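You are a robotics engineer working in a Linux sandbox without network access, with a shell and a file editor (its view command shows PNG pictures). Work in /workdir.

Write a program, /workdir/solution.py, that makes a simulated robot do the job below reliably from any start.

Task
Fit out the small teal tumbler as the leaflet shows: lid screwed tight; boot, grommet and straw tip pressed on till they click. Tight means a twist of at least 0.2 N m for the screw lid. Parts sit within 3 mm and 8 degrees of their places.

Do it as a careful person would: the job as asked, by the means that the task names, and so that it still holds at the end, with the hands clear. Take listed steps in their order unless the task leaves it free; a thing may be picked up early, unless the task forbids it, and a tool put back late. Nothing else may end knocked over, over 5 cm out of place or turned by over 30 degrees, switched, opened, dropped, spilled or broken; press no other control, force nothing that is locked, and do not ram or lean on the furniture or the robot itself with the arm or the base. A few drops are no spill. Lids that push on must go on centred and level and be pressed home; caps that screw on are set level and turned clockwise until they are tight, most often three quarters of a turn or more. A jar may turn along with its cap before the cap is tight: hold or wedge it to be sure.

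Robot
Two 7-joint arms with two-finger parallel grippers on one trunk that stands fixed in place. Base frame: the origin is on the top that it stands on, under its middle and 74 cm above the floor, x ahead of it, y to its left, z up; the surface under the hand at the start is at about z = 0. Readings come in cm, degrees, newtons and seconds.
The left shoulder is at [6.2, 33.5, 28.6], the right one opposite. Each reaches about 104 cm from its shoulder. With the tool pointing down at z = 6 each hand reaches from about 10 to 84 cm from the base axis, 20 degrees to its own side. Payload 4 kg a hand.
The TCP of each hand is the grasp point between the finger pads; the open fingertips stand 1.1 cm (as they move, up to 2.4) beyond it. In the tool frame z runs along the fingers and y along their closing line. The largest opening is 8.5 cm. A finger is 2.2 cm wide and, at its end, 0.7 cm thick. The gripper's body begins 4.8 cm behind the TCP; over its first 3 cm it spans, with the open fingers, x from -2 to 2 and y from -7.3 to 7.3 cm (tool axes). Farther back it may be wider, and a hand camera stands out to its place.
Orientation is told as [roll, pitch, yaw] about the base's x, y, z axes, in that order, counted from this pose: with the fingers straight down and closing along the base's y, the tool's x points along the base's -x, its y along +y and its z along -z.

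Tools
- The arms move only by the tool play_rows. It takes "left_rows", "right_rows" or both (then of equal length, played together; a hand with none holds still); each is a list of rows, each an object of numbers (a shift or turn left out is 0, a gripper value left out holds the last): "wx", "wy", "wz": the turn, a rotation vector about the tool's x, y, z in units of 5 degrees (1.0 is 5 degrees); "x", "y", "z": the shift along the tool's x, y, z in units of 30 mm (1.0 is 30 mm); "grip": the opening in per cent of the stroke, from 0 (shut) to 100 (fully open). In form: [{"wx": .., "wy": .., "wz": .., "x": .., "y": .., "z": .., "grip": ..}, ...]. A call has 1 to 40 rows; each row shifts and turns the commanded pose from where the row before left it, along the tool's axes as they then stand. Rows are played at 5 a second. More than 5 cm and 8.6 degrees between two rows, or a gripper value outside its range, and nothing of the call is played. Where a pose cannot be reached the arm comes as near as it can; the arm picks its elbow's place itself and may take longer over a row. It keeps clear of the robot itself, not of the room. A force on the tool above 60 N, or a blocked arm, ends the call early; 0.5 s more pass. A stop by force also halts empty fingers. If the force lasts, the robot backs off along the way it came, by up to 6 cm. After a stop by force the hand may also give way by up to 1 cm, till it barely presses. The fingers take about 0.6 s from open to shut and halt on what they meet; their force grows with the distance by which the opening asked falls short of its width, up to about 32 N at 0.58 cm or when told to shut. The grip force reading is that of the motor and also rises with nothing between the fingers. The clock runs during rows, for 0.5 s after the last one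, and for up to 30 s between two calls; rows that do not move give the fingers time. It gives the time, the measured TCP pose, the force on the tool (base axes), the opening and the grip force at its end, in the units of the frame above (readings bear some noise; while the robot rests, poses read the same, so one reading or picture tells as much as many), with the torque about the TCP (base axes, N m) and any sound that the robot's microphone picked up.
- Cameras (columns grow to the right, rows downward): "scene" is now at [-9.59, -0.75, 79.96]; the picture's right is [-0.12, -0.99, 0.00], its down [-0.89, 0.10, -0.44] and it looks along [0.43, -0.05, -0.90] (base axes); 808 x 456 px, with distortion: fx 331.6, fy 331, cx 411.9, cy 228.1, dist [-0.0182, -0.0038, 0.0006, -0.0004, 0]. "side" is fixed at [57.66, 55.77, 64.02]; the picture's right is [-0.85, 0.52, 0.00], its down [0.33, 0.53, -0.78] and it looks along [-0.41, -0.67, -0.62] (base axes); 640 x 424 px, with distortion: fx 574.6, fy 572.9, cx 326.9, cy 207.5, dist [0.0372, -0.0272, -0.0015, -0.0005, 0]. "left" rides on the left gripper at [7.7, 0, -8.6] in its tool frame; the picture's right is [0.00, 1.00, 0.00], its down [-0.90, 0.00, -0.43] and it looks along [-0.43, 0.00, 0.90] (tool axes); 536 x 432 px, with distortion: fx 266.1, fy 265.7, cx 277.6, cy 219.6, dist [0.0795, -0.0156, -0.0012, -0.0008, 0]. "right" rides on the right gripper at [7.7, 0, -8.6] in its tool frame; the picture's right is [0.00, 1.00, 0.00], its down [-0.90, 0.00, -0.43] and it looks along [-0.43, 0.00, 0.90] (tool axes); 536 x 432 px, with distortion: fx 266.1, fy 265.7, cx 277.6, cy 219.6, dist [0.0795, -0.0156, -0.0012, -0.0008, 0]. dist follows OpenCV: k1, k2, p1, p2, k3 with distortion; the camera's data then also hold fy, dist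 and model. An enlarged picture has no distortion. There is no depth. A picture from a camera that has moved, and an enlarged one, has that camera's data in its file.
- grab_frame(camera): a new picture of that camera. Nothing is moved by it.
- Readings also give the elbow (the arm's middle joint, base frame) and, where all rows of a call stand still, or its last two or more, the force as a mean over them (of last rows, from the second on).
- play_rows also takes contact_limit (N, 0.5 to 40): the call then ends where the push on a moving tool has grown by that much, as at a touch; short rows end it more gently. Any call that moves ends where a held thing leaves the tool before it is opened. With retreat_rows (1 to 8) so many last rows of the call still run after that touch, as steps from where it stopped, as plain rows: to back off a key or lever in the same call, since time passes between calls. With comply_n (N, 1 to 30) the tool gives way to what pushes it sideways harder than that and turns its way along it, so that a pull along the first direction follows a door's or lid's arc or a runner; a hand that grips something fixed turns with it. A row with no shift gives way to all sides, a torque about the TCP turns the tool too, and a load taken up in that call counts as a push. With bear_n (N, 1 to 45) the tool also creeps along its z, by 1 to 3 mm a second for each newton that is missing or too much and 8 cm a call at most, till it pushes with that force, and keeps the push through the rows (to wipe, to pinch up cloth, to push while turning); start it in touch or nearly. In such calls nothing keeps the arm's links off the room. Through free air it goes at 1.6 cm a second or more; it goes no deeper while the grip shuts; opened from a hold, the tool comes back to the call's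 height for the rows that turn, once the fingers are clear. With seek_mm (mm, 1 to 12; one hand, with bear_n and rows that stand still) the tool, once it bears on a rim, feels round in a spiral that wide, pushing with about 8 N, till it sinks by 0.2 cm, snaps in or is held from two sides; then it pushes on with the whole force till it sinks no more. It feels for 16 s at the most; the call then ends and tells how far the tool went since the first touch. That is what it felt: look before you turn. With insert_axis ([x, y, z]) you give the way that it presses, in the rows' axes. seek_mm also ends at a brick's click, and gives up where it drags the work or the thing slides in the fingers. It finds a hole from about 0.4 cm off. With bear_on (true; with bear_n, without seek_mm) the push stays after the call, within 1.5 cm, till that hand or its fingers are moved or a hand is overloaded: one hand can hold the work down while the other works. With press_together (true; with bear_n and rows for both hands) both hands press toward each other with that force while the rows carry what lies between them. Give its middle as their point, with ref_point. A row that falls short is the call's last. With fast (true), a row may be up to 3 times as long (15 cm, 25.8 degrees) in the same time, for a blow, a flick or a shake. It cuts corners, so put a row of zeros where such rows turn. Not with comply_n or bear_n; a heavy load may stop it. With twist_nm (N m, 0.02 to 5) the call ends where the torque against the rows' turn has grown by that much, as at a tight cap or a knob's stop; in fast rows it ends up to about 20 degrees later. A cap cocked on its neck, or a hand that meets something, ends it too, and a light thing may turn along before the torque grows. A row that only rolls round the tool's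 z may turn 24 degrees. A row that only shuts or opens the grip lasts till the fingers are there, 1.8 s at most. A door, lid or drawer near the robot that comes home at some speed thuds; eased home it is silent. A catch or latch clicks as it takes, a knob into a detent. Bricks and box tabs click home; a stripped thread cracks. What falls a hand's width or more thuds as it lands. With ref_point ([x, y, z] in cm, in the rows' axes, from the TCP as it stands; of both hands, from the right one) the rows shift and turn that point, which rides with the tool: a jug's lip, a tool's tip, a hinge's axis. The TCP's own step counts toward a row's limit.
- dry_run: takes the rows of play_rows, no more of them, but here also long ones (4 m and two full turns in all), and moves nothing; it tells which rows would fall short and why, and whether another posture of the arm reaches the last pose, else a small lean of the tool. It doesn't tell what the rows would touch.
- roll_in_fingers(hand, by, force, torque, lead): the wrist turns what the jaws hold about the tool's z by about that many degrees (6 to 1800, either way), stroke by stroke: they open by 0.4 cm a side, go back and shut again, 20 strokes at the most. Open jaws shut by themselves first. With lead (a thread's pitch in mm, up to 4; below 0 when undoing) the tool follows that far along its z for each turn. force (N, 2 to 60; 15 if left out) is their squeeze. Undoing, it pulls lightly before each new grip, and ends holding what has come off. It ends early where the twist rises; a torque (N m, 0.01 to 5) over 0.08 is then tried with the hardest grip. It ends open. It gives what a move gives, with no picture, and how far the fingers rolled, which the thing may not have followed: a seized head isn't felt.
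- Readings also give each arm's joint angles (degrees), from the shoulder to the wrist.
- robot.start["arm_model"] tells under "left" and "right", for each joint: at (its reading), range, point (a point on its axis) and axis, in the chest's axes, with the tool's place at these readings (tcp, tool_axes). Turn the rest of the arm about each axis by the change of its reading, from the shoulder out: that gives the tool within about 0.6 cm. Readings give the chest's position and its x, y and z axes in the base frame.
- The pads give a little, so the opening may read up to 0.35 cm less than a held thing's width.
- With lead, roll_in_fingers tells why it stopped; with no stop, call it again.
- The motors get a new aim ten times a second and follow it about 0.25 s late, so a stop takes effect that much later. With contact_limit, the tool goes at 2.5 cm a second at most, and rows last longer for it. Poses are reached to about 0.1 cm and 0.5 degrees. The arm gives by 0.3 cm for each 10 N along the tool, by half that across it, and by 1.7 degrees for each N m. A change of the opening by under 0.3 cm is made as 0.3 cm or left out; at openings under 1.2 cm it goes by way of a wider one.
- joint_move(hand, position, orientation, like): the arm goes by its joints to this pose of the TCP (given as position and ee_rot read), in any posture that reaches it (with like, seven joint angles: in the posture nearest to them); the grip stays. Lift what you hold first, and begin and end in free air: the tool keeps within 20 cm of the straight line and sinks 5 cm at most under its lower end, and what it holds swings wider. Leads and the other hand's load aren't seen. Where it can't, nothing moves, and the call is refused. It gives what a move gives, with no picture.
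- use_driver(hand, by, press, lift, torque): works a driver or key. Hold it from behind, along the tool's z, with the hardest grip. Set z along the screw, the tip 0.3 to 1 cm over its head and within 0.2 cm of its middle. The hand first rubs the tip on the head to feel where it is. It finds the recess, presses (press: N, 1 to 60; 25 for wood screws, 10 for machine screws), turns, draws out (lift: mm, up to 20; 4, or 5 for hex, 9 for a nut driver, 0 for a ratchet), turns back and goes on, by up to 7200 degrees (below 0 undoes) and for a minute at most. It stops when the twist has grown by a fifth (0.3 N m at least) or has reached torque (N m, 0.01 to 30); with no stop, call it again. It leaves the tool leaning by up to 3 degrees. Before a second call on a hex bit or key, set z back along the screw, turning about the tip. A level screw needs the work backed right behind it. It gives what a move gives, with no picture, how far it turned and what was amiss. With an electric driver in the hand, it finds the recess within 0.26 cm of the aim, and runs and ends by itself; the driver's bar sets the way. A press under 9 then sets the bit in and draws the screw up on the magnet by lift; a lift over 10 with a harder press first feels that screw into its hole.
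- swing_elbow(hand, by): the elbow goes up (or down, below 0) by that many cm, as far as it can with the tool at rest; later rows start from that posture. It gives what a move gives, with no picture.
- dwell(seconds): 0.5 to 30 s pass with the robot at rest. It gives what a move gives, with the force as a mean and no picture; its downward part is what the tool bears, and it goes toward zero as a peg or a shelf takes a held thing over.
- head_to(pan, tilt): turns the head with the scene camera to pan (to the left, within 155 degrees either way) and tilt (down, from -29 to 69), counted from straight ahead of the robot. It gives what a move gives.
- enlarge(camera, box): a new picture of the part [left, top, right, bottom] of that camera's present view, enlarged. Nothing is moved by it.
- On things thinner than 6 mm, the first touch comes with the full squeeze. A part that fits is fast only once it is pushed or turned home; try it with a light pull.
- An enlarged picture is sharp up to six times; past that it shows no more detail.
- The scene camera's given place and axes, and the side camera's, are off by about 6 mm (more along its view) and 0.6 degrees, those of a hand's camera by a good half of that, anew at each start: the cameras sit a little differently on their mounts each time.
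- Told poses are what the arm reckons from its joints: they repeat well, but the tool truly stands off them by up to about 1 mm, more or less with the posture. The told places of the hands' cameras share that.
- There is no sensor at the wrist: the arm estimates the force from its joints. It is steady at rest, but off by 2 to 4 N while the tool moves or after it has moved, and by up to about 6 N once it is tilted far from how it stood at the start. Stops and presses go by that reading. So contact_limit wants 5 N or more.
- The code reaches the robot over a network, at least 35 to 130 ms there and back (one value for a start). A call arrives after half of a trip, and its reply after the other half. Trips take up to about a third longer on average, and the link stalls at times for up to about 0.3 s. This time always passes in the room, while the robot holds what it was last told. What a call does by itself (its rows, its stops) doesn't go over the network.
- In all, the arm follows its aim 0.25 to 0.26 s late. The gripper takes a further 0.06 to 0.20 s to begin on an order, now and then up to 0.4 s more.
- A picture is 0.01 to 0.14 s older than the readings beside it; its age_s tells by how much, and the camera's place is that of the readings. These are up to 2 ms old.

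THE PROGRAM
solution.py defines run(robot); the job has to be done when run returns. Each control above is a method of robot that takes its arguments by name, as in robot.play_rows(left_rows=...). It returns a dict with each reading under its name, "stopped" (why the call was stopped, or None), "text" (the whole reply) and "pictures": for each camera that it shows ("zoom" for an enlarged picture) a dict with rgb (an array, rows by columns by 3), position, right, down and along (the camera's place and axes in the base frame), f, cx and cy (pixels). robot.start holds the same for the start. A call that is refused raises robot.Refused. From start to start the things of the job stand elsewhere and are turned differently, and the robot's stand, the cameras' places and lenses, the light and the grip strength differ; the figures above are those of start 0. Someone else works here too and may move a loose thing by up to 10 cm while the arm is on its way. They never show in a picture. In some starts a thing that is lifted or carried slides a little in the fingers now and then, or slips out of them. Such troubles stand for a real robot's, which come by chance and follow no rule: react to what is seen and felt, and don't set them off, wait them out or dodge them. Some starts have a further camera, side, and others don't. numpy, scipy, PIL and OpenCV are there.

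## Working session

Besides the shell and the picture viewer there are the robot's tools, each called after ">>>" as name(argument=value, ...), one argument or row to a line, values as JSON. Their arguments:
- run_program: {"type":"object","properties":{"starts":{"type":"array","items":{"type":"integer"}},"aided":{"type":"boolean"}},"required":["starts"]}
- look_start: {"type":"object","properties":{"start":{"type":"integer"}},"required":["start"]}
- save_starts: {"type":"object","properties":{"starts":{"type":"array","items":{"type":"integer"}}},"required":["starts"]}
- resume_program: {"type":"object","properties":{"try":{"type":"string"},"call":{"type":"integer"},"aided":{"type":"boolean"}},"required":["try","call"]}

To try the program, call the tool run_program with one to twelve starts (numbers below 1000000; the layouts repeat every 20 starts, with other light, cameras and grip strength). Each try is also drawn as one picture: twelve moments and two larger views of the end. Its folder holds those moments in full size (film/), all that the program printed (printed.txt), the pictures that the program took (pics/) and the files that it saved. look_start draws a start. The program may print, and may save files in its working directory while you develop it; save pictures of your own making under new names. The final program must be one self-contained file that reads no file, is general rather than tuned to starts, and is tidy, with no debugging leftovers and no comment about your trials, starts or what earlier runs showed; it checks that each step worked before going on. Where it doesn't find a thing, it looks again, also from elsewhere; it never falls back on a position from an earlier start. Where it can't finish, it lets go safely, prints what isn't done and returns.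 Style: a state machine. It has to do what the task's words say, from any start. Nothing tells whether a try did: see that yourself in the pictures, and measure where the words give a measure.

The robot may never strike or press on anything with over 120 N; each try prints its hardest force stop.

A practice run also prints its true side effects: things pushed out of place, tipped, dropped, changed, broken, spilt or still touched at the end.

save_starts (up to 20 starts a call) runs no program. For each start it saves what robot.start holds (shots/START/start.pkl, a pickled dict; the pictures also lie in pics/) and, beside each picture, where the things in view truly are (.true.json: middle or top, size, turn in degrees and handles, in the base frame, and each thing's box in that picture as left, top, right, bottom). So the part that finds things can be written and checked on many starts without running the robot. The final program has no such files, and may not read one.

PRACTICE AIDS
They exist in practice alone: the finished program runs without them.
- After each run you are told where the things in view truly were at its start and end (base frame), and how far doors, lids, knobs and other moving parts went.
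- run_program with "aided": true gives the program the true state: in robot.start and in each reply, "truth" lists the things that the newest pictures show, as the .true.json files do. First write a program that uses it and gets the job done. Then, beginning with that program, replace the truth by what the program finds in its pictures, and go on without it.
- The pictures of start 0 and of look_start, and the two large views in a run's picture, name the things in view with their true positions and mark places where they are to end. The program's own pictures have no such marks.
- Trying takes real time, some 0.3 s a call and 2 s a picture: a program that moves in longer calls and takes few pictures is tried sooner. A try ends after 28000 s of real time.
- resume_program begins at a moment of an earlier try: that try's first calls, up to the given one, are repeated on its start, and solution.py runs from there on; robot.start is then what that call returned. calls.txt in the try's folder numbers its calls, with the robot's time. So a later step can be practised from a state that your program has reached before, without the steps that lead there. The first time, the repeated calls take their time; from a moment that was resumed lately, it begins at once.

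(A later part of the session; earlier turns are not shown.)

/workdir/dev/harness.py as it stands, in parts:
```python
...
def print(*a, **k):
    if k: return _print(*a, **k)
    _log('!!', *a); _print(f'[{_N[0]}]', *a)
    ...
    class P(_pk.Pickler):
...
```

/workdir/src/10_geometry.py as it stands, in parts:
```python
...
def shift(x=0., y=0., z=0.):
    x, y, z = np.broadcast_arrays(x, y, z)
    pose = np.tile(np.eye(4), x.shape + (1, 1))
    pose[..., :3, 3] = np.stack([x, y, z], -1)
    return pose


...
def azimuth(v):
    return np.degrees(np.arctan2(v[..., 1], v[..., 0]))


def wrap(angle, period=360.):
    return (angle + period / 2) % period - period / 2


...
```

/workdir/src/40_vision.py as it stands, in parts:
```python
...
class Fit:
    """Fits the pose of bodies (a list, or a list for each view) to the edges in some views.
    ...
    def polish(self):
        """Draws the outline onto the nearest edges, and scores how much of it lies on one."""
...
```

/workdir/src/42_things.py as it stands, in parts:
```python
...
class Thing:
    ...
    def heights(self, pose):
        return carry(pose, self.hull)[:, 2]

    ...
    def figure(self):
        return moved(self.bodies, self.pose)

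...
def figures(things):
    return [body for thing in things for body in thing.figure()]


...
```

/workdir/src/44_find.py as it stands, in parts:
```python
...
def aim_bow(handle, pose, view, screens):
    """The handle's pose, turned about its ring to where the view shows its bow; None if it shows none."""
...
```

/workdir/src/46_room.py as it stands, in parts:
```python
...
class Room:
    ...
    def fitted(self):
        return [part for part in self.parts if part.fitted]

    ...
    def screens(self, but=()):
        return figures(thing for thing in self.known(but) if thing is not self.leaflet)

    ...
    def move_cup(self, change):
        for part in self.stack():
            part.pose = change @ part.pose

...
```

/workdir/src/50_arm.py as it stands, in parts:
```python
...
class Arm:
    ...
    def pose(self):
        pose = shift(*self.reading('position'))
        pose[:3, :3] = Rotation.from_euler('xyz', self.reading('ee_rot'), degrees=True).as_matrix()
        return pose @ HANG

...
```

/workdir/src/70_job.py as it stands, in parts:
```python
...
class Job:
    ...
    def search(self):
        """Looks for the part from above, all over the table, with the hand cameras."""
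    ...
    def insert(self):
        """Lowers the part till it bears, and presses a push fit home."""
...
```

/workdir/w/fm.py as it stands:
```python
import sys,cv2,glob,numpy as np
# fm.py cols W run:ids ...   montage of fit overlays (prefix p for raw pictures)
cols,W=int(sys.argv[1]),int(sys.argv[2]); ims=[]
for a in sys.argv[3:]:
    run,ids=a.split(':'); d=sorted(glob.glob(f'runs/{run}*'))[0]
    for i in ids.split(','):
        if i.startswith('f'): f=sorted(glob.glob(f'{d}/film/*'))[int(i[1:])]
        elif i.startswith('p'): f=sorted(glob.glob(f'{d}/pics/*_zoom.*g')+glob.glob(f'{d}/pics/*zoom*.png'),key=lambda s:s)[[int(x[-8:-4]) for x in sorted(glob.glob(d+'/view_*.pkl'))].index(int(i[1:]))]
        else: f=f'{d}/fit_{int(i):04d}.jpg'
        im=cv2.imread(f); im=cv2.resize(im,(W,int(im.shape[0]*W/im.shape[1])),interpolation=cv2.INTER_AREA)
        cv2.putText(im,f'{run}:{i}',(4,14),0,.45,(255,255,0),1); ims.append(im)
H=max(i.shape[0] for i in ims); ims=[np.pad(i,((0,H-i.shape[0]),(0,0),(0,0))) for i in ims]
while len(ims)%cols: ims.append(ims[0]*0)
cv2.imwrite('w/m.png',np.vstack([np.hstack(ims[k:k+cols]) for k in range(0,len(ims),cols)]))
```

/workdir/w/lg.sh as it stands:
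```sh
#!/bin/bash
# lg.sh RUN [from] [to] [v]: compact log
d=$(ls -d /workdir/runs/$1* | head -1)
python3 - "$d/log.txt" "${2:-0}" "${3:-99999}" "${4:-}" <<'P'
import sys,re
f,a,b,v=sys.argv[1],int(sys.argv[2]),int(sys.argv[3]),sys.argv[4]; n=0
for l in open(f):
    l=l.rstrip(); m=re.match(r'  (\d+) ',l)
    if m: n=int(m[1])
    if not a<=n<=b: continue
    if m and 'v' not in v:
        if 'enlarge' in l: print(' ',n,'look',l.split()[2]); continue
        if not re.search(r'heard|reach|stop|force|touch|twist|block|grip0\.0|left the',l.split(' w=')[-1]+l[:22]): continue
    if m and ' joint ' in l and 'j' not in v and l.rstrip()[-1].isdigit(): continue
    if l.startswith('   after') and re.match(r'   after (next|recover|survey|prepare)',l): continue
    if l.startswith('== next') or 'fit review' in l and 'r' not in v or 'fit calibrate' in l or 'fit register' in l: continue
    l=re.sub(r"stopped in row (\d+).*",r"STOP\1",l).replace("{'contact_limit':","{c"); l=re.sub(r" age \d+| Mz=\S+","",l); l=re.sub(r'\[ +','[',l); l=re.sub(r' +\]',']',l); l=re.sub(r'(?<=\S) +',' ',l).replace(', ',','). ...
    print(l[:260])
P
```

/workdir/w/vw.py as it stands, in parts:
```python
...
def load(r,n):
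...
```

View /workdir/w/m.png

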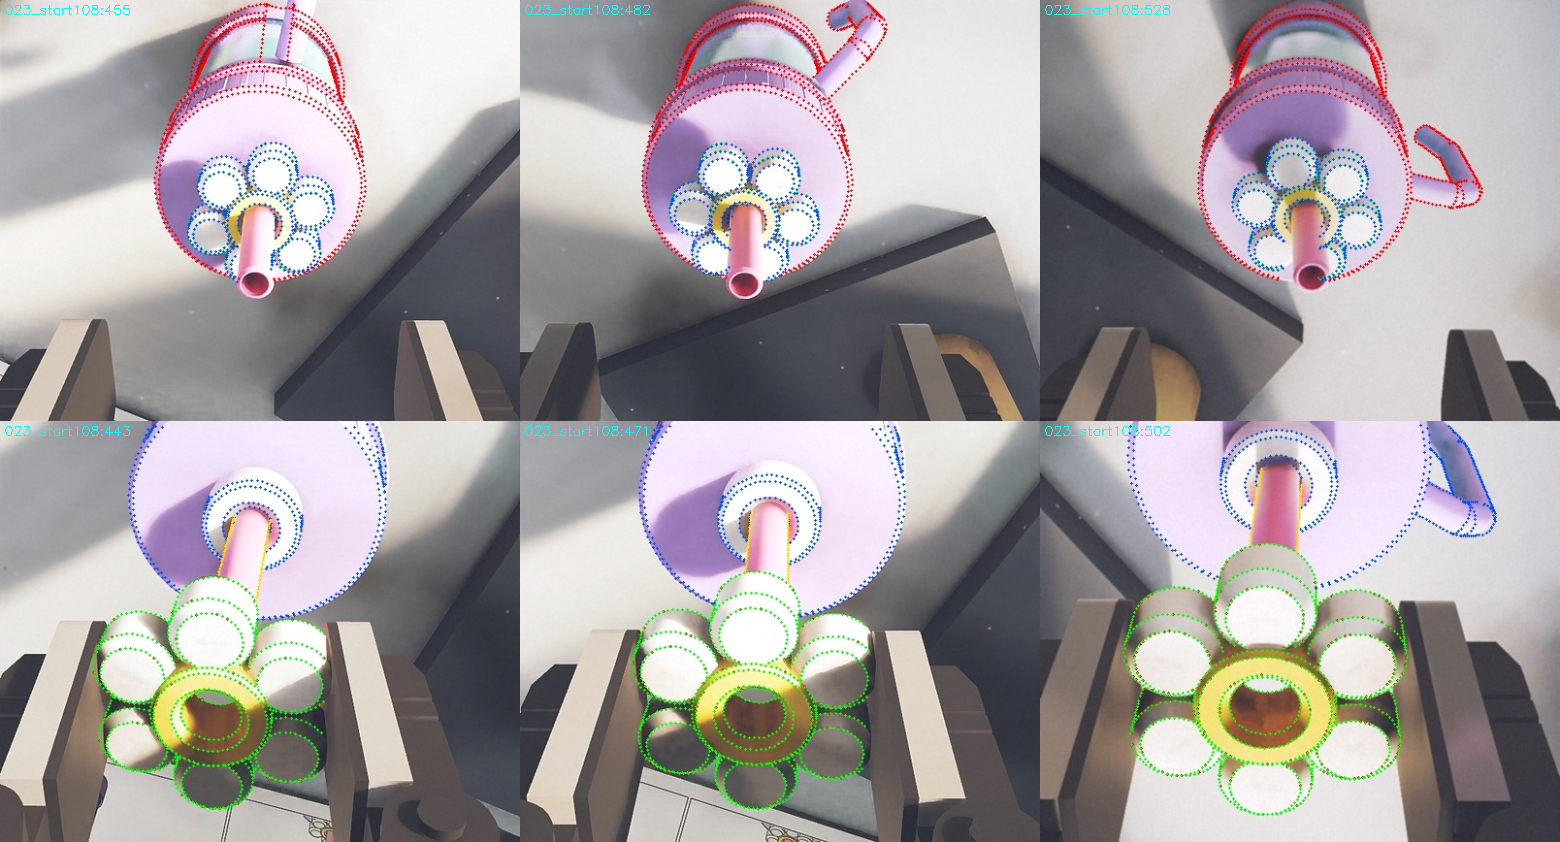

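```bash
cd /workdir; w/lg.sh 023_start115 410 560 | cut -c1-200 | head -90; python3 - <<'P'
import pickle,glob,sys
sys.path.insert(0,'w')
exec(open('w/vw.py').read())
for f in sorted(glob.glob('runs/023_start115/view_*.pkl'))[-24:]:
    D=pickle.load(open(f,'rb')); t=D['truth']; h=D['poses']['handle']; d=D['poses']['daisy']
    print(f[-8:-4],'handle est %.1f'%azimuth(h[:3,0]),'true',t['ring handle'].get('turned'),t['ring handle']['n'],'daisy',None if d is None else round(float(azimuth(d[:3,0])),1),t['daisy topper'].get('turned'),t['daisy topper']['n'])
print(t['daisy topper'])
P
```

```text
  410 look right
     fit see_cup score 0.65 shown 0.91 step [-0.07 0.14 0.] [-0.01 -0.03 -5.12]
     fit see_lean score 0.73 shown 0.37 step [-0.01 -0.01 -0.] [-0.25 -0.28 0.]
     fit <genexpr>:straw score 0.75 shown 0.37 step [-0.01 -0. -0.07] [-0.18 -0.06 -0.26]
     fit <genexpr>:straw score 0.78 shown 0.35 step [0.02 -0.11 -0.39] [-1.96 -0.8 -0.01]
   after check cpu 0.4: straw at [31.89 3.55 10.1] err [-0.01 -0.05 -0.] tilt 0.5/0
== inspect daisy [410]
  415 look right
     look_for 0.75 daisy at [23.21 -18.28 3.19] err [0.01 -0.08 -0.01] tilt 1.0/0
  416 look right
     look_for 0.84 daisy at [23.19 -18.28 3.17] err [-0.01 -0.08 -0.03] tilt 0.3/0
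     fit settled:daisy score 0.30 shown 1.00 step [-0.08 0.02 0.] [0. 0. 0.17]
     fit settled:daisy score 0.84 shown 1.00 step [-0. 0. 0.] [-0. -0. -0.04]
   after inspect cpu 6.8: daisy at [23.19 -18.27 3.15] err [-0.01 -0.07 -0.05] tilt 0.0/0
== pick daisy [416]
  425 look left
     fit pick:daisy score 0.76 shown 1.00 step [0.12 -0.03 0.01] [0. -0. -0.09]
  428 l grip0.0 t=719.4 p=[23.31,-18.33,4.87] r=[0.2,0.0,86.2] F=[-1.2,-0.3,1.1] w=3.53 T[23.3,-18.2,3.2]/5 T[31.9,3.7,6.8]/0
   after pick cpu 0.3: daisy at [23.27 -18.29 7.19] err [-0.03 -0.09 -0.11] tilt 0.0/5
== line_up daisy [429]
  433 look left
     fit <genexpr> score 0.75 shown 0.94 step [-0.1 -0.16 -0.01] [3.67 -0.75 -0.73]
     fit <genexpr> score 0.77 shown 0.94 step [-0.01 -0.16 -0.13] [4.71 -0.07 -0.35]
     fit see_cup score 0.67 shown 0.33 step [0.12 -0.06 -0.] [0. -0. -0.45]
     fit see_lean score 0.81 shown 0.37 step [0.01 -0. -0.] [0.28 0.52 0.]
     held daisy at [32.09 3.6 24.06] err [0.19 -0. -0.04] tilt 3.6/4 | top straw at [31.99 3.51 10.1] err [0.09 -0.09 -0.] tilt 0.2/0
  435 look left
     fit <genexpr> score 0.73 shown 0.94 step [0.01 -0.02 -0.01] [0.87 0.07 0.24]
     fit <genexpr> score 0.72 shown 0.94 step [0.08 -0.02 -0.1] [1.03 0.68 0.4]
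     fit see_cup score 0.68 shown 0.28 step [-0. -0.01 0.] [-0. -0. 0.01]
     fit see_lean score 0.87 shown 0.13 step [0.02 -0.01 -0.] [-1.59 0.44 0.]
     held daisy at [31.98 3.47 20.74] err [0.18 -0.03 -0.06] tilt 0.9/1 | top straw at [31.98 3.39 10.1] err [0.08 -0.21 0.] tilt 1.9/0
   after line_up cpu 0.7: daisy at [31.98 3.47 20.74] err [0.18 -0.03 -0.06] tilt 0.9/1
== insert daisy [435]
  441 l n7 t=738.7 p=[31.96,3.38,16.88] r=[4.9,0.8,65.3] F=[-1.0,-0.2,2.0] w=3.53 T[31.8,3.5,15.3]/1 T[31.9,3.7,6.8]/0 {c 6.0} STOP7
  442 l n4 t=740.1 p=[31.97,3.35,16.88] r=[4.9,0.8,65.3] F=[-0.7,-0.3,2.5] w=3.53 T[31.9,3.5,15.3]/1 T[31.9,3.6,6.8]/0 {c 6.0} STOP4
   after insert cpu 0.0: daisy at [32.01 3.51 15.25] err [0.11 0.01 -0.05] tilt 0.0/0
== check daisy [444]
  446 look left
     fit see_cup score 0.64 shown 0.83 step [-0. -0.01 0.] [-0.02 -0.02 1.17]
     fit <genexpr>:daisy score 0.62 shown 0.87 step [-0.01 -0.07 -0.1] [0.11 -0.08 -1.4]
     fit <genexpr>:daisy score 0.63 shown 0.87 step [-0.04 -0.12 0.04] [-0.11 -0.38 -1.46]
   after check cpu 0.5: daisy at [32.01 3.49 15.25] err [0.11 -0.01 -0.05] tilt 0.0/0
== inspect tip [446]
  450 look left
     look_for 0.90 tip at [23.04 -23.84 3.93] err [0.14 -0.14 0.03] tilt 0.1/0
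  451 look left
     look_for 0.91 tip at [23.04 -23.88 4.03] err [0.14 -0.18 0.13] tilt 0.2/0
     fit settled:tip score 0.43 shown 1.00 step [-0.04 0.02 0.] [-0. 0. -0.]
     fit settled:tip score 0.95 shown 1.00 step [-0. -0. 0.] [-0. -0. -0.]
   after inspect cpu 1.9: tip at [23.04 -23.83 3.91] err [0.14 -0.13 0.01] tilt 0.0/0
== pick tip [451]
  454 look left
     fit pick:tip score 0.95 shown 1.00 step [-0.02 0.03 0.] [-0. -0. 0.]
  457 l grip0.0 t=760.2 p=[22.98,-23.84,5.9] r=[-0.1,0.0,89.9] F=[-0.2,-1.2,1.5] w=1.29 T[23.0,-23.7,3.9]/1 T[31.9,3.7,6.8]/0
   after pick cpu 0.5: tip at [23.01 -23.77 7.9] err [0.01 -0.07 0.] tilt 0.0/1
== line_up tip [458]
  462 look left
     fit <genexpr> score 0.89 shown 0.97 step [-0.08 0.03 0.] [0.87 -0.41 -0.01]
     fit <genexpr> score 0.90 shown 0.98 step [-0.11 0.03 0.04] [0.94 -0.2 -0.03]
     fit see_cup score 0.43 shown 0.33 step [-0.09 0.15 -0.] [-0. 0. -0.7]
     fit see_lean score 0.76 shown 0.31 step [-0. -0.01 -0.] [3.87 -2.26 -0.]
     held tip at [31.91 3.53 24.87] err [0.01 0.03 0.07] tilt 1.1/1 | top daisy at [31.92 3.64 15.25] err [0.02 0.14 -0.05] tilt 0.0/0
  464 look left
     fit <genexpr> score 0.87 shown 0.90 step [0.04 -0.01 -0.] [0.21 0.35 0.04]
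     fit <genexpr> score 0.87 shown 0.91 step [0.04 -0.01 -0.01] [0.22 0.34 0.07]
     fit see_cup score 0.42 shown 0.25 step [0.03 0. -0.] [0. -0. 0.58]
     fit see_lean score 0.82 shown 0.25 step [-0. -0.01 -0.] [-0.1 -0.17 -0.]
     held tip at [31.82 3.49 21.46] err [0.02 -0.01 0.06] tilt 1.0/1 | top daisy at [31.94 3.65 15.25] err [0.04 0.15 -0.05] tilt 0.0/0
   after line_up cpu 0.5: tip at [31.82 3.49 21.46] err [0.02 -0.01 0.06] tilt 1.0/1
== insert tip [464]
  469 l n10 t=776.1 p=[31.87,3.34,21.76] r=[-0.1,0.1,149.9] F=[-1.8,-0.9,0.3] w=1.29 T[31.8,3.4,19.8]/1 T[31.9,3.7,6.8]/0 {c 6.0} STOP6
  470 l n7 t=777.5 p=[31.9,3.38,21.73] r=[-0.1,0.1,149.9] F=[-1.2,-0.2,0.0] w=1.29 T[31.8,3.4,19.8]/1 T[31.9,3.7,6.8]/0 {c 6.0} STOP4
  476 l n2 t=783.7 p=[31.89,3.36,21.24] r=[0.0,0.2,150.0] F=[-1.3,-0.7,6.5] w=1.29 T[31.8,3.4,19.2]/1 T[31.9,3.6,6.8]/0 heard: snap
   after insert cpu 0.0: tip at [31.78 3.45 19.31] err [-0.02 -0.05 0.01] tilt 0.0/1
== check tip [478]
  480 look left
     fit see_cup score 0.63 shown 0.68 step [-0. -0. -0.] [0. -0. -0.53]
     fit see_lean score 0.81 shown 0.35 step [0.01 0. -0.] [-0.06 0.19 0.]
     fit <genexpr>:tip score 0.94 shown 1.00 step [0.01 0.01 -0.01] [0.65 -0.52 -0.61]
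     fit <genexpr>:tip score 0.94 shown 1.00 step [-0.01 0.03 -0.05] [0.89 -0.9 -0.]
   after check cpu 0.5: tip at [31.8 3.45 19.31] err [0. -0.05 0.01] tilt 0.2/1
== straighten tip [480]
  484 look left
     fit see_cup score 0.63 shown 0.69 step [-0.03 0. 0.] [-0. -0.01 -0.16]
  488 l grip0.0 t=797.2 p=[31.93,3.61,20.3] r=[-0.1,0.0,150.0] F=[-0.9,0.1,0.6] w=1.29 T[31.9,3.7,19.3]/1 T[31.9,3.6,6.8]/0
  491 look left
     fit see_cup score 0.56 shown 0.69 step [0.1 -0.16 -0.] [-0.02 -0.03 0.59]
  495 l grip0.0 t=806.5 p=[32.01,3.47,20.39] r=[0.0,0.1,59.9] F=[-1.7,0.4,2.0] w=1.29 T[32.1,3.6,19.3]/1 T[31.9,3.6,6.8]/0
   after straighten cpu 0.4: tip at [32.01 3.48 19.31] err [-0.09 -0.12 0.01] tilt 0.0/1
0397 handle est -169.0 true None 397 daisy 25.5 None 397
0399 handle est -168.8 true None 399 daisy 25.5 None 399
0410 handle est -169.2 true None 410 daisy 25.5 None 410
0415 handle est -174.3 true None 415 daisy 25.5 None 415
0416 handle est -174.3 true None 416 daisy 25.5 None 416
0425 handle est -174.3 true None 425 daisy 146.1 None 425
0433 handle est -174.3 true None 433 daisy None None 433
0435 handle est -174.7 true None 435 daisy None None 435
0446 handle est -174.7 true None 446 daisy 125.7 None 446
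0450 handle est -173.6 true None 450 daisy 125.5 None 450
0451 handle est -173.6 true None 451 daisy 125.5 None 451
0454 handle est -173.6 true None 454 daisy 125.5 None 454
0462 handle est -173.6 true None 462 daisy 125.5 None 462
0464 handle est -174.3 true None 464 daisy 124.8 None 464
0480 handle est -173.7 true None 480 daisy 125.4 None 480
0484 handle est -174.2 true None 484 daisy 124.8 None 484
0491 handle est -174.4 true None 491 daisy 124.7 None 491
0500 handle est -173.8 true None 500 daisy 125.2 None 500
0504 handle est -173.4 true None 504 daisy 125.6 None 504
0511 handle est -175.6 true None 511 daisy 123.4 None 511
0520 handle est -175.4 true None 520 daisy 123.6 None 520
0525 handle est -177.4 true None 525 daisy 121.6 None 525
0532 handle est -173.8 true None 532 daisy 125.2 None 532
0541 handle est -176.0 true None 541 daisy 123.0 None 541
{'name': 'daisy topper', 'centre': [31.9, 3.6, 15.3], 'size': [3.8, 3.5, 1.1], 'yaw': -115.0, 'tilt': 0, 'foot_top_z': [14.7, 15.8], 'n': 541}
```

```bash
cd /workdir; python3 - <<'P'
import pickle,glob,sys
exec(open('w/vw.py').read())
for r in ['023_start115','023_start104','023_start105','023_start111','023_start116']:
  out=[]
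  for f in sorted(glob.glob(f'runs/{r}/view_*.pkl')):
    D=pickle.load(open(f,'rb')); t=D['truth']; h=D['poses']['handle']
    if 'handle' in D['fitted']: out.append(f"{f[-7:-4]}:{wrap(azimuth(h[:3,0])-t['ring handle']['yaw']):.0f}")
  print(r,' '.join(out))
P
python3 w/fm.py 3 520 023_start115:410,446,480,484,491,541
```

```text
023_start115 175:0 178:0 186:0 188:0 200:0 204:-0 207:-0 215:-0 217:-0 227:-0 231:0 246:6 254:47 263:4 286:6 290:-1 291:-1 294:-1 304:-1 305:-1 306:-1 313:-0 314:-0 318:-0 323:-0 331:-0 345:-0 347:0 366:0 381:-0 386:-0 389:-0 397:-0 399:0 410:-3 415:-8 416:-8 425:-8 433:-8 435:-9 446:-9 450:-8 451:-8 454:-8 462:-8 464:-8 480:-8 484:-8 491:-8 500:-8 504:-7 511:-10 520:-9 525:-11 532:-8 541:-10
023_start104 144:0 147:0 156:0 158:0 169:0 173:0 179:0 187:0 189:0 200:-1 209:-0 224:3 232:47 245:0 268:0 272:-1 273:-1 282:-1 290:-1 292:0 311:0 318:0 321:0 329:0 331:2 342:2 351:-0 352:-0 355:-0 362:-0 364:-0 375:-0 379:0 380:0 383:0 391:0 393:1 410:2 414:1 421:1 430:1
023_start105 128:0 131:0 140:0 142:-0 153:1 157:-1 160:-1 168:-1 170:-1 180:-1 185:0 200:1 208:43 218:-2 240:-1 245:-1 246:-1 249:-1 257:-1 259:1 274:1 278:-0 281:-0 289:-0 291:-3 302:-1 311:-1 312:-1 315:-1 323:-1 325:-1 336:-1 340:-1 341:-1 344:-1 351:-1 353:-2 368:-2 373:-1 380:-0 389:-1 394:-1 401:-0 410:-1 415:-1 422:-0 431:-1
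023_start111 123:-0 126:-0 135:-0 137:0 148:-1 152:-0 155:-0 163:-0 165:-0 175:1 184:1 199:7 207:44 221:1 245:3 250:-1 251:-1 261:-1 266:-1 284:-1 285:-1 288:-1 296:-1 298:-1 314:-1 318:3 321:3 329:3 331:-1 347:1 356:-0 357:-0 360:-0 368:-0 370:-1 381:-1 385:-1 386:-1 389:-1 396:-1 398:1 414:1 419:11 426:11 435:9 440:9 447:10 456:9 461:-1 468:0 477:-2
023_start116 124:0 127:0 136:0 138:0 150:0 154:0 157:0 165:0 167:1 177:1 181:-1 196:1 204:43 221:1 249:2 253:-0 254:-0 257:-0 265:-0 267:-4 283:-4 287:-0 290:-0 298:-0 300:-1 316:-0 325:-0 326:-0 329:-0 337:-0 339:-1 350:-1 354:-1 355:-1 358:-1 365:-1 367:-2 383:-2 388:-1 395:-0 404:0
```

View /workdir/w/m.png

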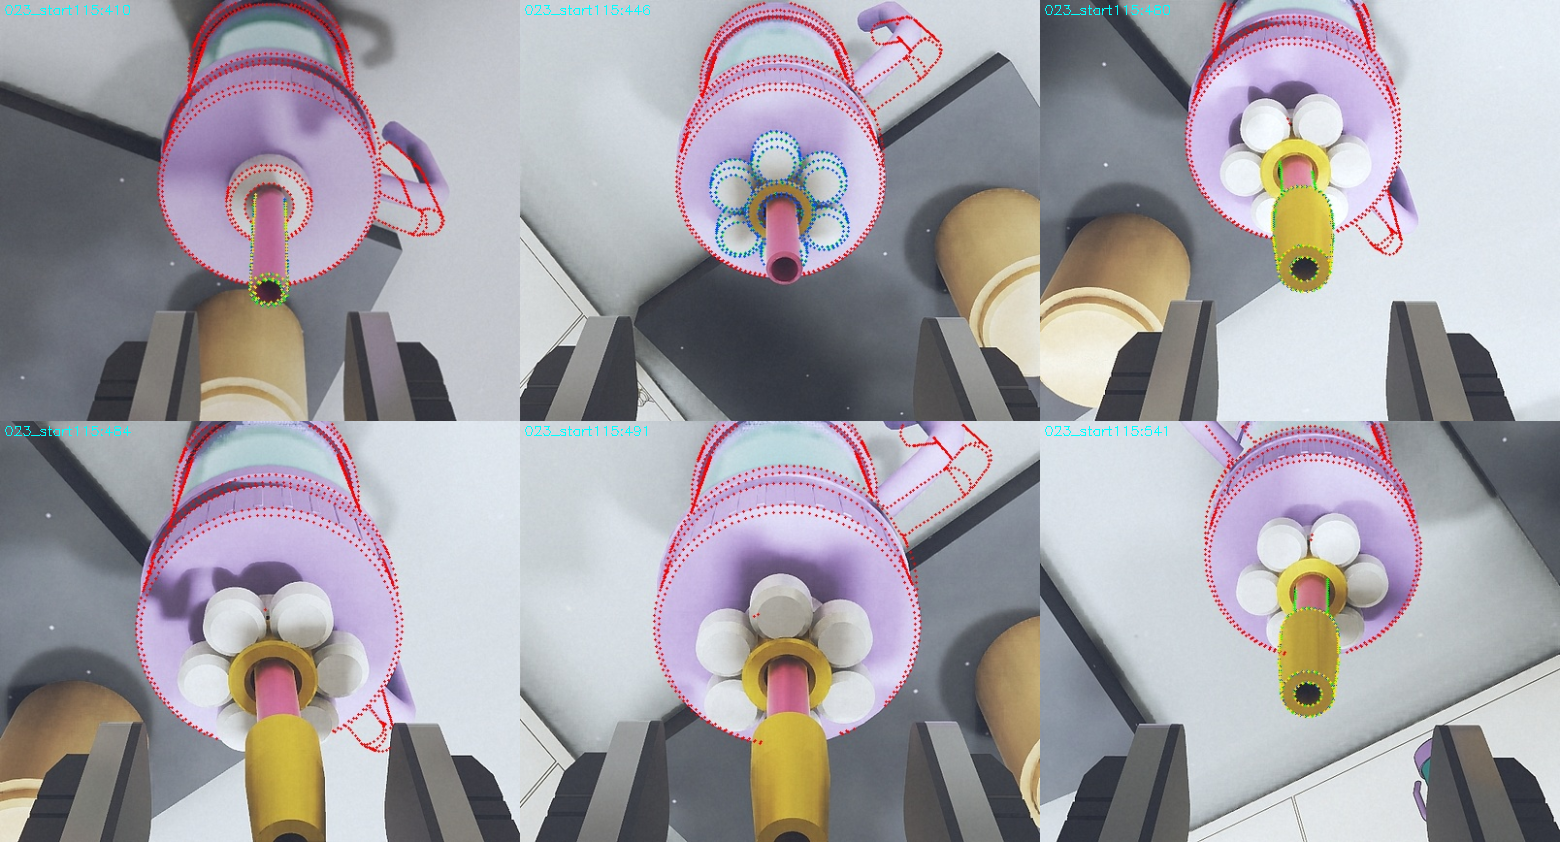

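```bash
cd /workdir; grep -h MOVED runs/02[123]*/log.txt | head -20; cat > w/t11.py <<'P'
exec(open('w/vw.py').read())
import re,time
from multiprocessing import Pool
def one(a):
    r,n,part=a
    v,room,D=load(r,n); t=D['truth']; h=room.named['handle']; p=room.named[part]
    if t['ring handle']['n']<n-3: return None
    room.placed=p
    res=[]
    for with_handle in (1,0):
        parts=[q for q in room.fitted() if with_handle or q is not h]
        cup=room.cup(parts)
        axes=shift(*cup.pose[:2,3],min(cup.heights(cup.pose).max(),14.))
        scr=p.figure()+figures(room.fitted()[6:])+([] if with_handle else h.figure())
        f=Fit(cup.bodies,cup.pose,[v],axes,(.4,.4,.01,.03,.03,6*with_handle+.01),scr).search().polish()
        ref=t['screw lid']['centre'] if 'lid' in D['fitted'] else t['small teal tumbler']['centre']
        res.append((cup.pose[:2,3]+f.step[:2]-ref[:2],f.score))
    room.move_cup(shift(*f.step[:2]))
    t0=time.time(); pose=aim_bow(h,h.pose,v,room.screens([h]))
    e=None if pose is None else round(float(wrap(azimuth(pose[:3,0])-t['ring handle']['yaw'])),1)
    rel=wrap(azimuth(v.eye-h.pose[:3,3])-t['ring handle']['yaw'])
    return f"{r[-3:]}:{n} {part:8s} with {res[0][0]} {res[0][1]:.2f} without {res[1][0]} {res[1][1]:.2f} bow {e} rel {rel:.0f} {time.time()-t0:.1f}",res
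jobs=[]
for d in sorted(glob.glob('runs/023*')):
    L=open(d+'/log.txt').read()
    for m in re.finditer(r'== check (\w+) \[\d+\].*?\n  (\d+) enlarge',L,re.S):
        if m[1] not in('tumbler','handle'): jobs.append((os.path.basename(d),int(m[2]),m[1]))
with Pool(8) as P: R=[x for x in P.map(one,jobs) if x]
for x in R: print(x[0])
for k in (0,1): print(np.sqrt(np.mean([np.sum(x[1][k][0]**2) for x in R])))
P
nproc; OMP_NUM_THREADS=1 python3 w/t11.py
```

```text
   MOVED ring handle [20.7, -2.7, 8.5] [20.1, -1.9, 8.4] 0
   MOVED ring handle [18.1, -5.5, 8.4] [17.5, -4.7, 8.4] 0
   MOVED ring handle [24.7, 4.3, 8.5] [24.1, 5.3, 8.4] 0
   MOVED ring handle [22.7, 0.4, 8.4] [22.0, 1.2, 8.4] 0
2
104:169 seal     with [-0.06  0.01] 0.73 without [-0.03  0.02] 0.91 bow -0.0 rel 180 2.6
104:200 lid      with [-0.17 -0.37] 0.73 without [-0.07 -0.29] 0.88 bow None rel -0 2.5
104:268 lid      with [-0.16 -0.08] 0.68 without [-0.15 -0.08] 0.73 bow None rel -13 3.1
104:311 grommet  with [-0.04 -0.17] 0.65 without [-0.04 -0.17] 0.82 bow 0.1 rel 45 3.3
104:342 straw    with [0.01 0.04] 0.75 without [0.01 0.04] 0.82 bow -0.4 rel -164 2.0
104:375 daisy    with [-0.09 -0.21] 0.68 without [-0.08 -0.21] 0.77 bow 0.2 rel 46 3.1
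104:410 tip      with [-0.03 -0.21] 0.69 without [-0.01 -0.2 ] 0.76 bow 0.7 rel 76 2.0
104:430 tip      with [-0.21 -0.17] 0.62 without [-0.22 -0.17] 0.74 bow None rel -14 2.1
105:153 seal     with [-0.11  0.06] 0.76 without [-0.13  0.07] 0.94 bow -0.3 rel -87 3.4
105:180 lid      with [-0.11  0.09] 0.71 without [-0.11  0.09] 0.88 bow 0.3 rel -147 2.0
105:240 lid      with [-0.2   0.06] 0.72 without [-0.21  0.06] 0.87 bow None rel -12 2.6
105:274 grommet  with [-0.2  -0.04] 0.74 without [-0.22 -0.04] 0.87 bow -0.2 rel 46 2.9
105:302 straw    with [-0.2   0.11] 0.76 without [-0.21  0.11] 0.83 bow -1.3 rel -43 3.0
105:336 daisy    with [-0.25  0.05] 0.75 without [-0.26  0.04] 0.78 bow -1.2 rel -46 2.2
105:368 tip      with [-0.29  0.15] 0.69 without [-0.3   0.15] 0.79 bow -1.5 rel -73 1.5
105:389 tip      with [-0.28  0.12] 0.71 without [-0.29  0.12] 0.77 bow -1.5 rel -76 3.2
105:410 tip      with [-0.32  0.15] 0.67 without [-0.32  0.15] 0.72 bow -1.3 rel -76 2.6
105:431 tip      with [-0.29  0.11] 0.70 without [-0.3   0.11] 0.77 bow -1.3 rel -76 2.4
108:155 seal     with [-0.01  0.19] 0.58 without [0.07 0.08] 0.83 bow -1.5 rel -65 2.5
108:196 lid      with [0.05 0.26] 0.68 without [0.07 0.1 ] 0.80 bow -1.3 rel -125 2.4
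108:254 lid      with [-0.15  0.05] 0.57 without [-0.06  0.03] 0.74 bow -1.4 rel -20 2.9
108:313 grommet  with [ 0.06 -0.06] 0.76 without [ 0.07 -0.06] 0.79 bow None rel -139 1.5
108:326 grommet  with [ 0.02 -0.03] 0.68 without [ 0.01 -0.03] 0.79 bow -0.4 rel 130 2.4
108:356 straw    with [0.11 0.15] 0.66 without [0.11 0.15] 0.74 bow -1.1 rel -139 2.5
108:376 straw    with [0.08 0.05] 0.76 without [0.08 0.05] 0.81 bow -0.4 rel 131 1.9
108:397 straw    with [0.07 0.06] 0.77 without [0.06 0.06] 0.82 bow -0.5 rel 131 2.9
108:418 straw    with [0.06 0.06] 0.78 without [0.06 0.06] 0.81 bow -0.6 rel 130 2.6
108:455 daisy    with [-0.09  0.05] 0.69 without [-0.09  0.05] 0.72 bow None rel 9 2.6
108:457 daisy    with [-0.08  0.04] 0.67 without [-0.09  0.04] 0.67 bow None rel 9 1.6
108:482 daisy    with [-0.08  0.02] 0.75 without [-0.06  0.02] 0.78 bow -0.0 rel 39 2.4
108:484 daisy    with [-0.11  0.04] 0.74 without [-0.09  0.04] 0.78 bow -0.0 rel 39 2.9
108:528 daisy    with [0.04 0.05] 0.79 without [0.04 0.05] 0.75 bow 0.1 rel 101 2.6
108:568 tip      with [-0.07 -0.02] 0.80 without [-0.07 -0.01] 0.87 bow 0.2 rel 98 2.9
108:588 tip      with [-0.08  0.05] 0.72 without [-0.08  0.06] 0.78 bow None rel 9 1.4
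108:608 tip      with [-0.06  0.09] 0.73 without [-0.05  0.09] 0.75 bow -0.7 rel -51 3.0
108:629 tip      with [-0.05  0.09] 0.76 without [-0.04  0.09] 0.85 bow -0.4 rel -51 2.8
111:148 seal     with [0.2  0.01] 0.71 without [ 0.24 -0.1 ] 0.92 bow -0.6 rel -122 2.2
111:175 lid      with [0.05 0.08] 0.72 without [0.12 0.14] 0.86 bow 0.7 rel -30 1.7
111:245 lid      with [0.16 0.01] 0.86 without [0.12 0.  ] 0.85 bow None rel -15 2.7
111:314 grommet  with [ 0.06 -0.1 ] 0.70 without [ 0.06 -0.1 ] 0.76 bow None rel -136 2.6
111:347 straw    with [-0.01 -0.07] 0.78 without [-0.01 -0.07] 0.83 bow -0.2 rel 136 2.3
111:381 daisy    with [ 0.19 -0.  ] 0.73 without [ 0.2  -0.02] 0.86 bow -1.1 rel -44 3.0
111:414 tip      with [0.15 0.05] 0.75 without [0.15 0.04] 0.76 bow None rel -13 1.6
111:435 tip      with [ 0.15 -0.08] 0.61 without [ 0.15 -0.09] 0.76 bow -1.3 rel -74 2.6
111:456 tip      with [ 0.15 -0.09] 0.68 without [ 0.16 -0.1 ] 0.75 bow -1.0 rel -74 1.6
111:477 tip      with [ 0.16 -0.06] 0.67 without [ 0.17 -0.06] 0.76 bow -1.3 rel -74 3.0
115:200 seal     with [-0.16  0.07] 0.78 without [-0.15  0.05] 0.87 bow None rel -150 2.4
115:227 lid      with [-0.1   0.09] 0.77 without [-0.09  0.06] 0.88 bow 0.1 rel -149 1.3
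115:286 lid      with [ 0.1  -0.22] 0.81 without [ 0.1  -0.23] 0.89 bow None rel -10 2.7
115:366 grommet  with [-0.05  0.04] 0.70 without [-0.05  0.04] 0.80 bow None rel -161 1.7
115:381 grommet  with [-0.09  0.12] 0.74 without [-0.09  0.12] 0.86 bow None rel -132 1.2
115:410 straw    with [-0.01 -0.12] 0.69 without [-0.01 -0.12] 0.85 bow 0.9 rel 106 2.6
115:446 daisy    with [ 0.11 -0.21] 0.71 without [ 0.1  -0.21] 0.79 bow 1.2 rel 49 1.6
115:480 tip      with [0.04 0.05] 0.63 without [0.04 0.04] 0.73 bow 0.9 rel 136 0.5
115:500 tip      with [ 0.11 -0.15] 0.63 without [ 0.1  -0.15] 0.72 bow 2.2 rel 49 2.3
115:520 tip      with [-0.01 -0.22] 0.66 without [-0.01 -0.22] 0.75 bow None rel -11 1.7
115:541 tip      with [-0.02 -0.23] 0.63 without [-0.19 -0.22] 0.57 bow None rel -42 1.0
116:150 seal     with [-0.25  0.  ] 0.65 without [-0.13 -0.01] 0.86 bow -1.0 rel -119 1.4
116:177 lid      with [-0.1   0.01] 0.73 without [-0.09  0.01] 0.87 bow -0.9 rel -151 1.3
116:249 lid      with [-0.17 -0.02] 0.87 without [-0.15 -0.02] 0.88 bow -0.4 rel -16 0.8
116:283 grommet  with [-0.13 -0.09] 0.82 without [-0.13 -0.09] 0.82 bow None rel 16 2.3
116:316 straw    with [-0.11 -0.09] 0.76 without [-0.11 -0.09] 0.84 bow None rel -16 1.2
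116:350 daisy    with [-0.02 -0.1 ] 0.77 without [-0.01 -0.1 ] 0.85 bow -0.6 rel -45 0.7
116:383 tip      with [-0.04 -0.12] 0.82 without [-0.04 -0.12] 0.78 bow None rel -45 1.2
116:404 tip      with [-0.05 -0.12] 0.82 without [-0.04 -0.12] 0.80 bow None rel -45 1.3
0.18134476527331855
0.17435615804843468
```

```bash
cd /workdir; w/lg.sh 023_start105 355 440 v | grep -v -E 'genexpr|after' | cut -c1-170 | head -75
```

```text
  355 l n2 t=584.2 p=[22.97,-2.9,22.87] r=[0.1,0.2,-60.0] F=[-0.5,-0.3,1.9] w=1.27 T[23.0,-3.0,20.9]/0 T[23.4,-3.1,6.8]/0
  356 l n2 t=585.2 p=[22.94,-2.86,22.6] r=[0.1,0.2,-60.0] F=[-0.3,-0.5,2.2] w=1.27 T[23.0,-3.0,20.7]/0 T[23.4,-3.1,6.8]/0
  357 l n2 t=586.2 p=[22.97,-2.87,22.39] r=[0.1,0.2,-60.0] F=[-0.2,-0.3,2.3] w=1.27 T[23.0,-3.0,20.5]/0 T[23.4,-3.1,6.8]/0 {c 6.0}
  358 l n10 t=588.3 p=[23.06,-2.93,21.67] r=[0.1,0.2,-60.0] F=[-0.5,0.4,1.8] w=1.27 T[23.1,-3.1,19.7]/0 T[23.5,-3.1,6.8]/0 {c 6.0} STOP7
  359 l n6 t=589.6 p=[23.05,-2.91,21.65] r=[0.1,-0.3,-59.7] F=[-0.9,0.2,1.7] w=1.27 T[23.1,-3.1,19.7]/1 T[23.4,-3.1,6.8]/0 {c 6.0} STOP4
  360 l n2 t=590.6 p=[23.04,-2.9,21.64] r=[0.1,-0.3,-59.7] F=[-1.0,0.2,3.0] w=1.27 T[23.1,-3.1,19.7]/1 T[23.4,-3.1,6.8]/0
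  361 l n2 t=591.7 p=[23.05,-2.92,21.62] r=[0.1,-0.4,-59.7] F=[-0.6,0.0,5.6] w=1.27 T[23.1,-3.1,19.7]/1 T[23.4,-3.1,6.8]/0
  362 l n2 t=592.7 p=[23.03,-2.9,21.59] r=[0.1,-0.5,-59.7] F=[-0.7,-0.1,7.7] w=1.27 T[23.1,-3.1,19.7]/1 T[23.5,-3.1,6.8]/0
  363 l n2 t=593.7 p=[23.04,-2.94,21.54] r=[0.1,-0.5,-59.7] F=[-0.8,-0.4,9.6] w=1.27 T[23.2,-3.1,19.6]/1 T[23.5,-3.1,6.8]/0
  364 l n2 t=594.7 p=[23.1,-2.92,21.27] r=[0.1,-0.4,-59.7] F=[-1.3,-0.1,6.7] w=1.27 T[23.2,-3.1,19.3]/1 T[23.5,-3.1,6.8]/0 heard: snap
  365 l grip2.9 t=596.1 p=[23.1,-2.91,21.28] r=[0.1,-0.3,-59.7] F=[-0.9,-0.5,1.4] w=2.83 T[23.2,-3.0,19.4]/1 T[23.5,-3.1,6.8]/0
  366 l n6 t=597.9 p=[23.03,-2.89,25.06] r=[0.1,-0.3,-59.7] F=[0.2,-0.9,-0.4] w=2.83 T[23.2,-3.0,19.4]/1 T[23.5,-3.1,6.8]/0
== check tip [366]
  368 enlarge left [184,144,362,288]
     fit see_cup score 0.68 shown 0.73 step [0. 0.03 0.] [-0. 0.01 1.7]
     fit see_lean score 0.85 shown 0.34 step [0. -0. 0.] [-0.14 1.03 0.]
== straighten tip [368]
  369 l grip4.0 t=600.4 p=[22.85,-2.97,25.64] r=[0.1,-0.3,-60.2] F=[-0.3,-0.6,0.2] w=4.05 T[23.2,-3.0,19.4]/1 T[23.5,-3.1,6.8]/0
  372 l n6 t=608.3 p=[23.22,-2.95,20.89] r=[0.2,0.0,29.8] F=[-0.6,-1.2,1.9] w=4.05 T[23.2,-3.0,19.4]/1 T[23.5,-3.1,6.8]/0
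  373 enlarge left [184,146,363,290]
     fit see_cup score 0.76 shown 0.61 step [0.06 -0.27 -0.] [-0.02 0.02 0.29]
  374 l n2 t=609.6 p=[23.25,-3.23,20.82] r=[0.2,0.0,29.8] F=[-1.3,-0.7,1.4] w=4.05 T[23.2,-3.0,19.4]/1 T[23.5,-3.1,6.8]/0
  375 l n2 t=610.6 p=[23.26,-3.22,20.56] r=[0.2,0.0,29.8] F=[-0.8,-0.8,1.5] w=4.05 T[23.2,-3.0,19.4]/1 T[23.5,-3.1,6.8]/0
  376 l n2 t=611.6 p=[23.27,-3.22,20.34] r=[0.2,0.0,29.8] F=[-1.5,-0.8,1.5] w=4.05 T[23.2,-3.0,19.4]/1 T[23.5,-3.1,6.8]/0
  377 l grip0.0 t=612.8 p=[23.27,-3.22,20.34] r=[0.2,0.0,29.8] F=[-1.5,-0.7,1.9] w=1.27 T[23.3,-3.2,19.4]/1 T[23.5,-3.1,6.8]/0
  378 l grip4.0 t=613.8 p=[23.27,-3.22,20.34] r=[0.2,0.0,29.8] F=[-1.3,-0.7,1.6] w=3.97 T[23.3,-3.2,19.4]/1 T[23.5,-3.1,6.8]/0
  379 l n14 t=617.2 p=[23.19,-2.94,20.96] r=[0.1,-0.2,-60.0] F=[0.4,-0.2,1.2] w=3.97 T[23.3,-3.2,19.4]/1 T[23.5,-3.1,6.8]/0
  380 enlarge left [183,149,362,293]
     fit see_cup score 0.62 shown 0.74 step [-0.03 0.23 0.] [0. 0.02 -0.26]
  381 l n2 t=618.5 p=[23.19,-2.95,20.87] r=[0.2,-0.2,-60.0] F=[0.2,-0.2,1.3] w=3.97 T[23.3,-3.2,19.4]/1 T[23.5,-3.1,6.8]/0
  382 l n2 t=619.5 p=[23.26,-3.08,20.65] r=[0.1,-0.2,-60.0] F=[0.3,0.0,2.0] w=3.97 T[23.3,-3.2,19.4]/1 T[23.5,-3.1,6.8]/0
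  383 l n2 t=620.5 p=[23.29,-2.97,20.43] r=[0.1,-0.2,-60.0] F=[0.9,-0.2,1.5] w=3.97 T[23.3,-3.2,19.4]/1 T[23.5,-3.1,6.8]/0
  384 l grip0.0 t=621.7 p=[23.29,-2.97,20.42] r=[0.1,-0.2,-60.0] F=[0.7,-0.2,1.5] w=1.27 T[23.4,-3.2,19.4]/1 T[23.5,-3.1,6.8]/0
  385 l grip4.0 t=622.9 p=[23.29,-2.97,20.42] r=[0.1,-0.2,-60.0] F=[1.0,-0.3,1.5] w=3.97 T[23.3,-3.2,19.4]/1 T[23.5,-3.1,6.8]/0
  386 l n5 t=624.5 p=[23.24,-2.98,25.4] r=[0.2,-0.2,-59.9] F=[-0.5,-1.6,0.3] w=3.97 T[23.3,-3.2,19.4]/1 T[23.5,-3.1,6.8]/0
== check tip [386]
  389 enlarge left [183,146,362,289]
     fit see_cup score 0.71 shown 0.73 step [-0.02 0.02 0.] [-0. 0.02 -0.16]
     fit see_lean score 0.81 shown 0.34 step [-0.02 -0.01 0.] [1.74 -0.47 -0.]
== straighten tip [389]
  390 l grip4.0 t=628.7 p=[23.26,-2.95,25.64] r=[0.0,0.3,-60.0] F=[0.7,-1.0,1.1] w=3.97 T[23.3,-3.2,19.4]/1 T[23.5,-3.1,6.8]/0
  393 l n6 t=636.6 p=[23.17,-2.99,20.93] r=[0.2,0.0,30.1] F=[0.3,-0.6,1.8] w=3.97 T[23.3,-3.2,19.4]/1 T[23.5,-3.1,6.8]/0
  394 enlarge left [184,147,363,290]
     fit see_cup score 0.78 shown 0.61 step [0.04 -0.26 -0.] [-0.03 0.02 0.39]
  395 l n2 t=638.0 p=[23.22,-3.26,20.81] r=[0.2,0.0,30.1] F=[-0.2,-0.4,1.8] w=3.97 T[23.3,-3.2,19.4]/1 T[23.5,-3.1,6.8]/0
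  396 l n2 t=639.0 p=[23.3,-3.25,20.58] r=[0.2,0.0,30.1] F=[-0.3,-1.0,1.5] w=3.97 T[23.3,-3.2,19.4]/1 T[23.5,-3.1,6.8]/0
  397 l n2 t=640.0 p=[23.27,-3.21,20.33] r=[0.2,-0.1,30.1] F=[-0.4,-0.4,2.1] w=3.97 T[23.3,-3.2,19.4]/1 T[23.5,-3.1,6.8]/0
  398 l grip0.0 t=641.2 p=[23.27,-3.21,20.32] r=[0.2,0.0,30.1] F=[-0.5,-0.5,2.2] w=1.27 T[23.3,-3.2,19.4]/1 T[23.5,-3.1,6.8]/0
  399 l grip4.0 t=642.4 p=[23.27,-3.21,20.32] r=[0.2,0.0,30.1] F=[-0.5,-0.4,2.2] w=3.97 T[23.3,-3.2,19.4]/1 T[23.5,-3.1,6.8]/0
  400 l n14 t=645.8 p=[23.24,-2.92,20.95] r=[-0.1,0.0,-60.2] F=[0.1,-1.1,0.4] w=3.97 T[23.3,-3.2,19.4]/1 T[23.5,-3.1,6.8]/0
  401 enlarge left [183,150,361,293]
     fit see_cup score 0.64 shown 0.73 step [-0.02 0.26 0.] [0. 0.02 -0.41]
  402 l n2 t=647.1 p=[23.22,-2.9,20.87] r=[-0.1,0.0,-60.1] F=[0.5,-1.3,0.6] w=3.97 T[23.3,-3.2,19.4]/1 T[23.5,-3.1,6.8]/0
  403 l n2 t=648.1 p=[23.23,-3.02,20.67] r=[-0.1,0.0,-60.1] F=[0.0,-1.0,0.9] w=3.97 T[23.3,-3.2,19.4]/1 T[23.5,-3.1,6.8]/0
  404 l n2 t=649.1 p=[23.24,-3.03,20.41] r=[-0.1,0.0,-60.1] F=[-0.1,-0.7,1.2] w=3.97 T[23.3,-3.2,19.4]/1 T[23.5,-3.1,6.8]/0
  405 l grip0.0 t=650.3 p=[23.24,-3.03,20.41] r=[-0.1,0.0,-60.1] F=[0.0,-0.9,1.2] w=1.27 T[23.3,-3.2,19.4]/1 T[23.5,-3.1,6.8]/0
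  406 l grip4.0 t=651.5 p=[23.24,-3.03,20.4] r=[-0.1,0.0,-60.1] F=[-0.2,-1.0,1.4] w=3.97 T[23.3,-3.2,19.4]/1 T[23.5,-3.1,6.8]/0
  407 l n5 t=653.1 p=[23.26,-3.0,25.41] r=[-0.1,0.0,-60.1] F=[-0.6,0.1,1.2] w=3.97 T[23.3,-3.2,19.4]/1 T[23.5,-3.1,6.8]/0
== check tip [407]
  410 enlarge left [184,145,362,289]
     fit see_cup score 0.67 shown 0.72 step [-0.05 0.03 0.] [-0. 0.01 -0.14]
     fit see_lean score 0.85 shown 0.34 step [-0.02 -0.01 0.] [1.69 -0.59 -0.]
== straighten tip [410]
  411 l grip4.0 t=657.3 p=[23.29,-3.01,25.6] r=[0.0,0.1,-60.2] F=[0.1,-1.2,2.2] w=3.97 T[23.3,-3.2,19.4]/1 T[23.5,-3.1,6.8]/0
  414 l n6 t=665.2 p=[23.15,-2.94,20.91] r=[0.2,0.0,30.1] F=[-0.6,-0.6,2.0] w=3.97 T[23.3,-3.2,19.4]/1 T[23.5,-3.1,6.8]/0
  415 enlarge left [184,146,362,290]
     fit see_cup score 0.76 shown 0.62 step [0.07 -0.3 -0.] [-0.03 0.01 0.59]
  416 l n2 t=666.5 p=[23.28,-3.23,20.82] r=[0.2,0.1,30.1] F=[-0.4,-0.4,1.5] w=3.97 T[23.3,-3.2,19.4]/1 T[23.5,-3.1,6.8]/0
  417 l n2 t=667.5 p=[23.26,-3.21,20.61] r=[0.2,0.0,30.1] F=[0.1,-0.9,1.8] w=3.97 T[23.3,-3.2,19.4]/1 T[23.5,-3.1,6.8]/0
  418 l n2 t=668.5 p=[23.18,-3.24,20.38] r=[0.2,0.0,30.1] F=[0.4,-1.5,1.8] w=3.97 T[23.3,-3.2,19.4]/1 T[23.5,-3.1,6.8]/0
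  419 l grip0.0 t=669.7 p=[23.18,-3.24,20.38] r=[0.2,0.0,30.1] F=[0.4,-1.4,1.8] w=1.27 T[23.3,-3.2,19.4]/0 T[23.5,-3.1,6.8]/0
  420 l grip4.0 t=670.9 p=[23.18,-3.24,20.38] r=[0.2,0.0,30.1] F=[0.5,-1.3,1.8] w=3.97 T[23.3,-3.2,19.4]/0 T[23.5,-3.1,6.8]/0
  421 l n14 t=674.3 p=[23.19,-2.87,20.97] r=[0.1,-0.2,-59.9] F=[0.0,-1.2,1.2] w=3.97 T[23.3,-3.2,19.4]/0 T[23.5,-3.1,6.8]/0
  422 enlarge left [182,150,361,294]
     fit see_cup score 0.63 shown 0.74 step [-0. 0.27 0.] [0. 0.02 -0.26]
```

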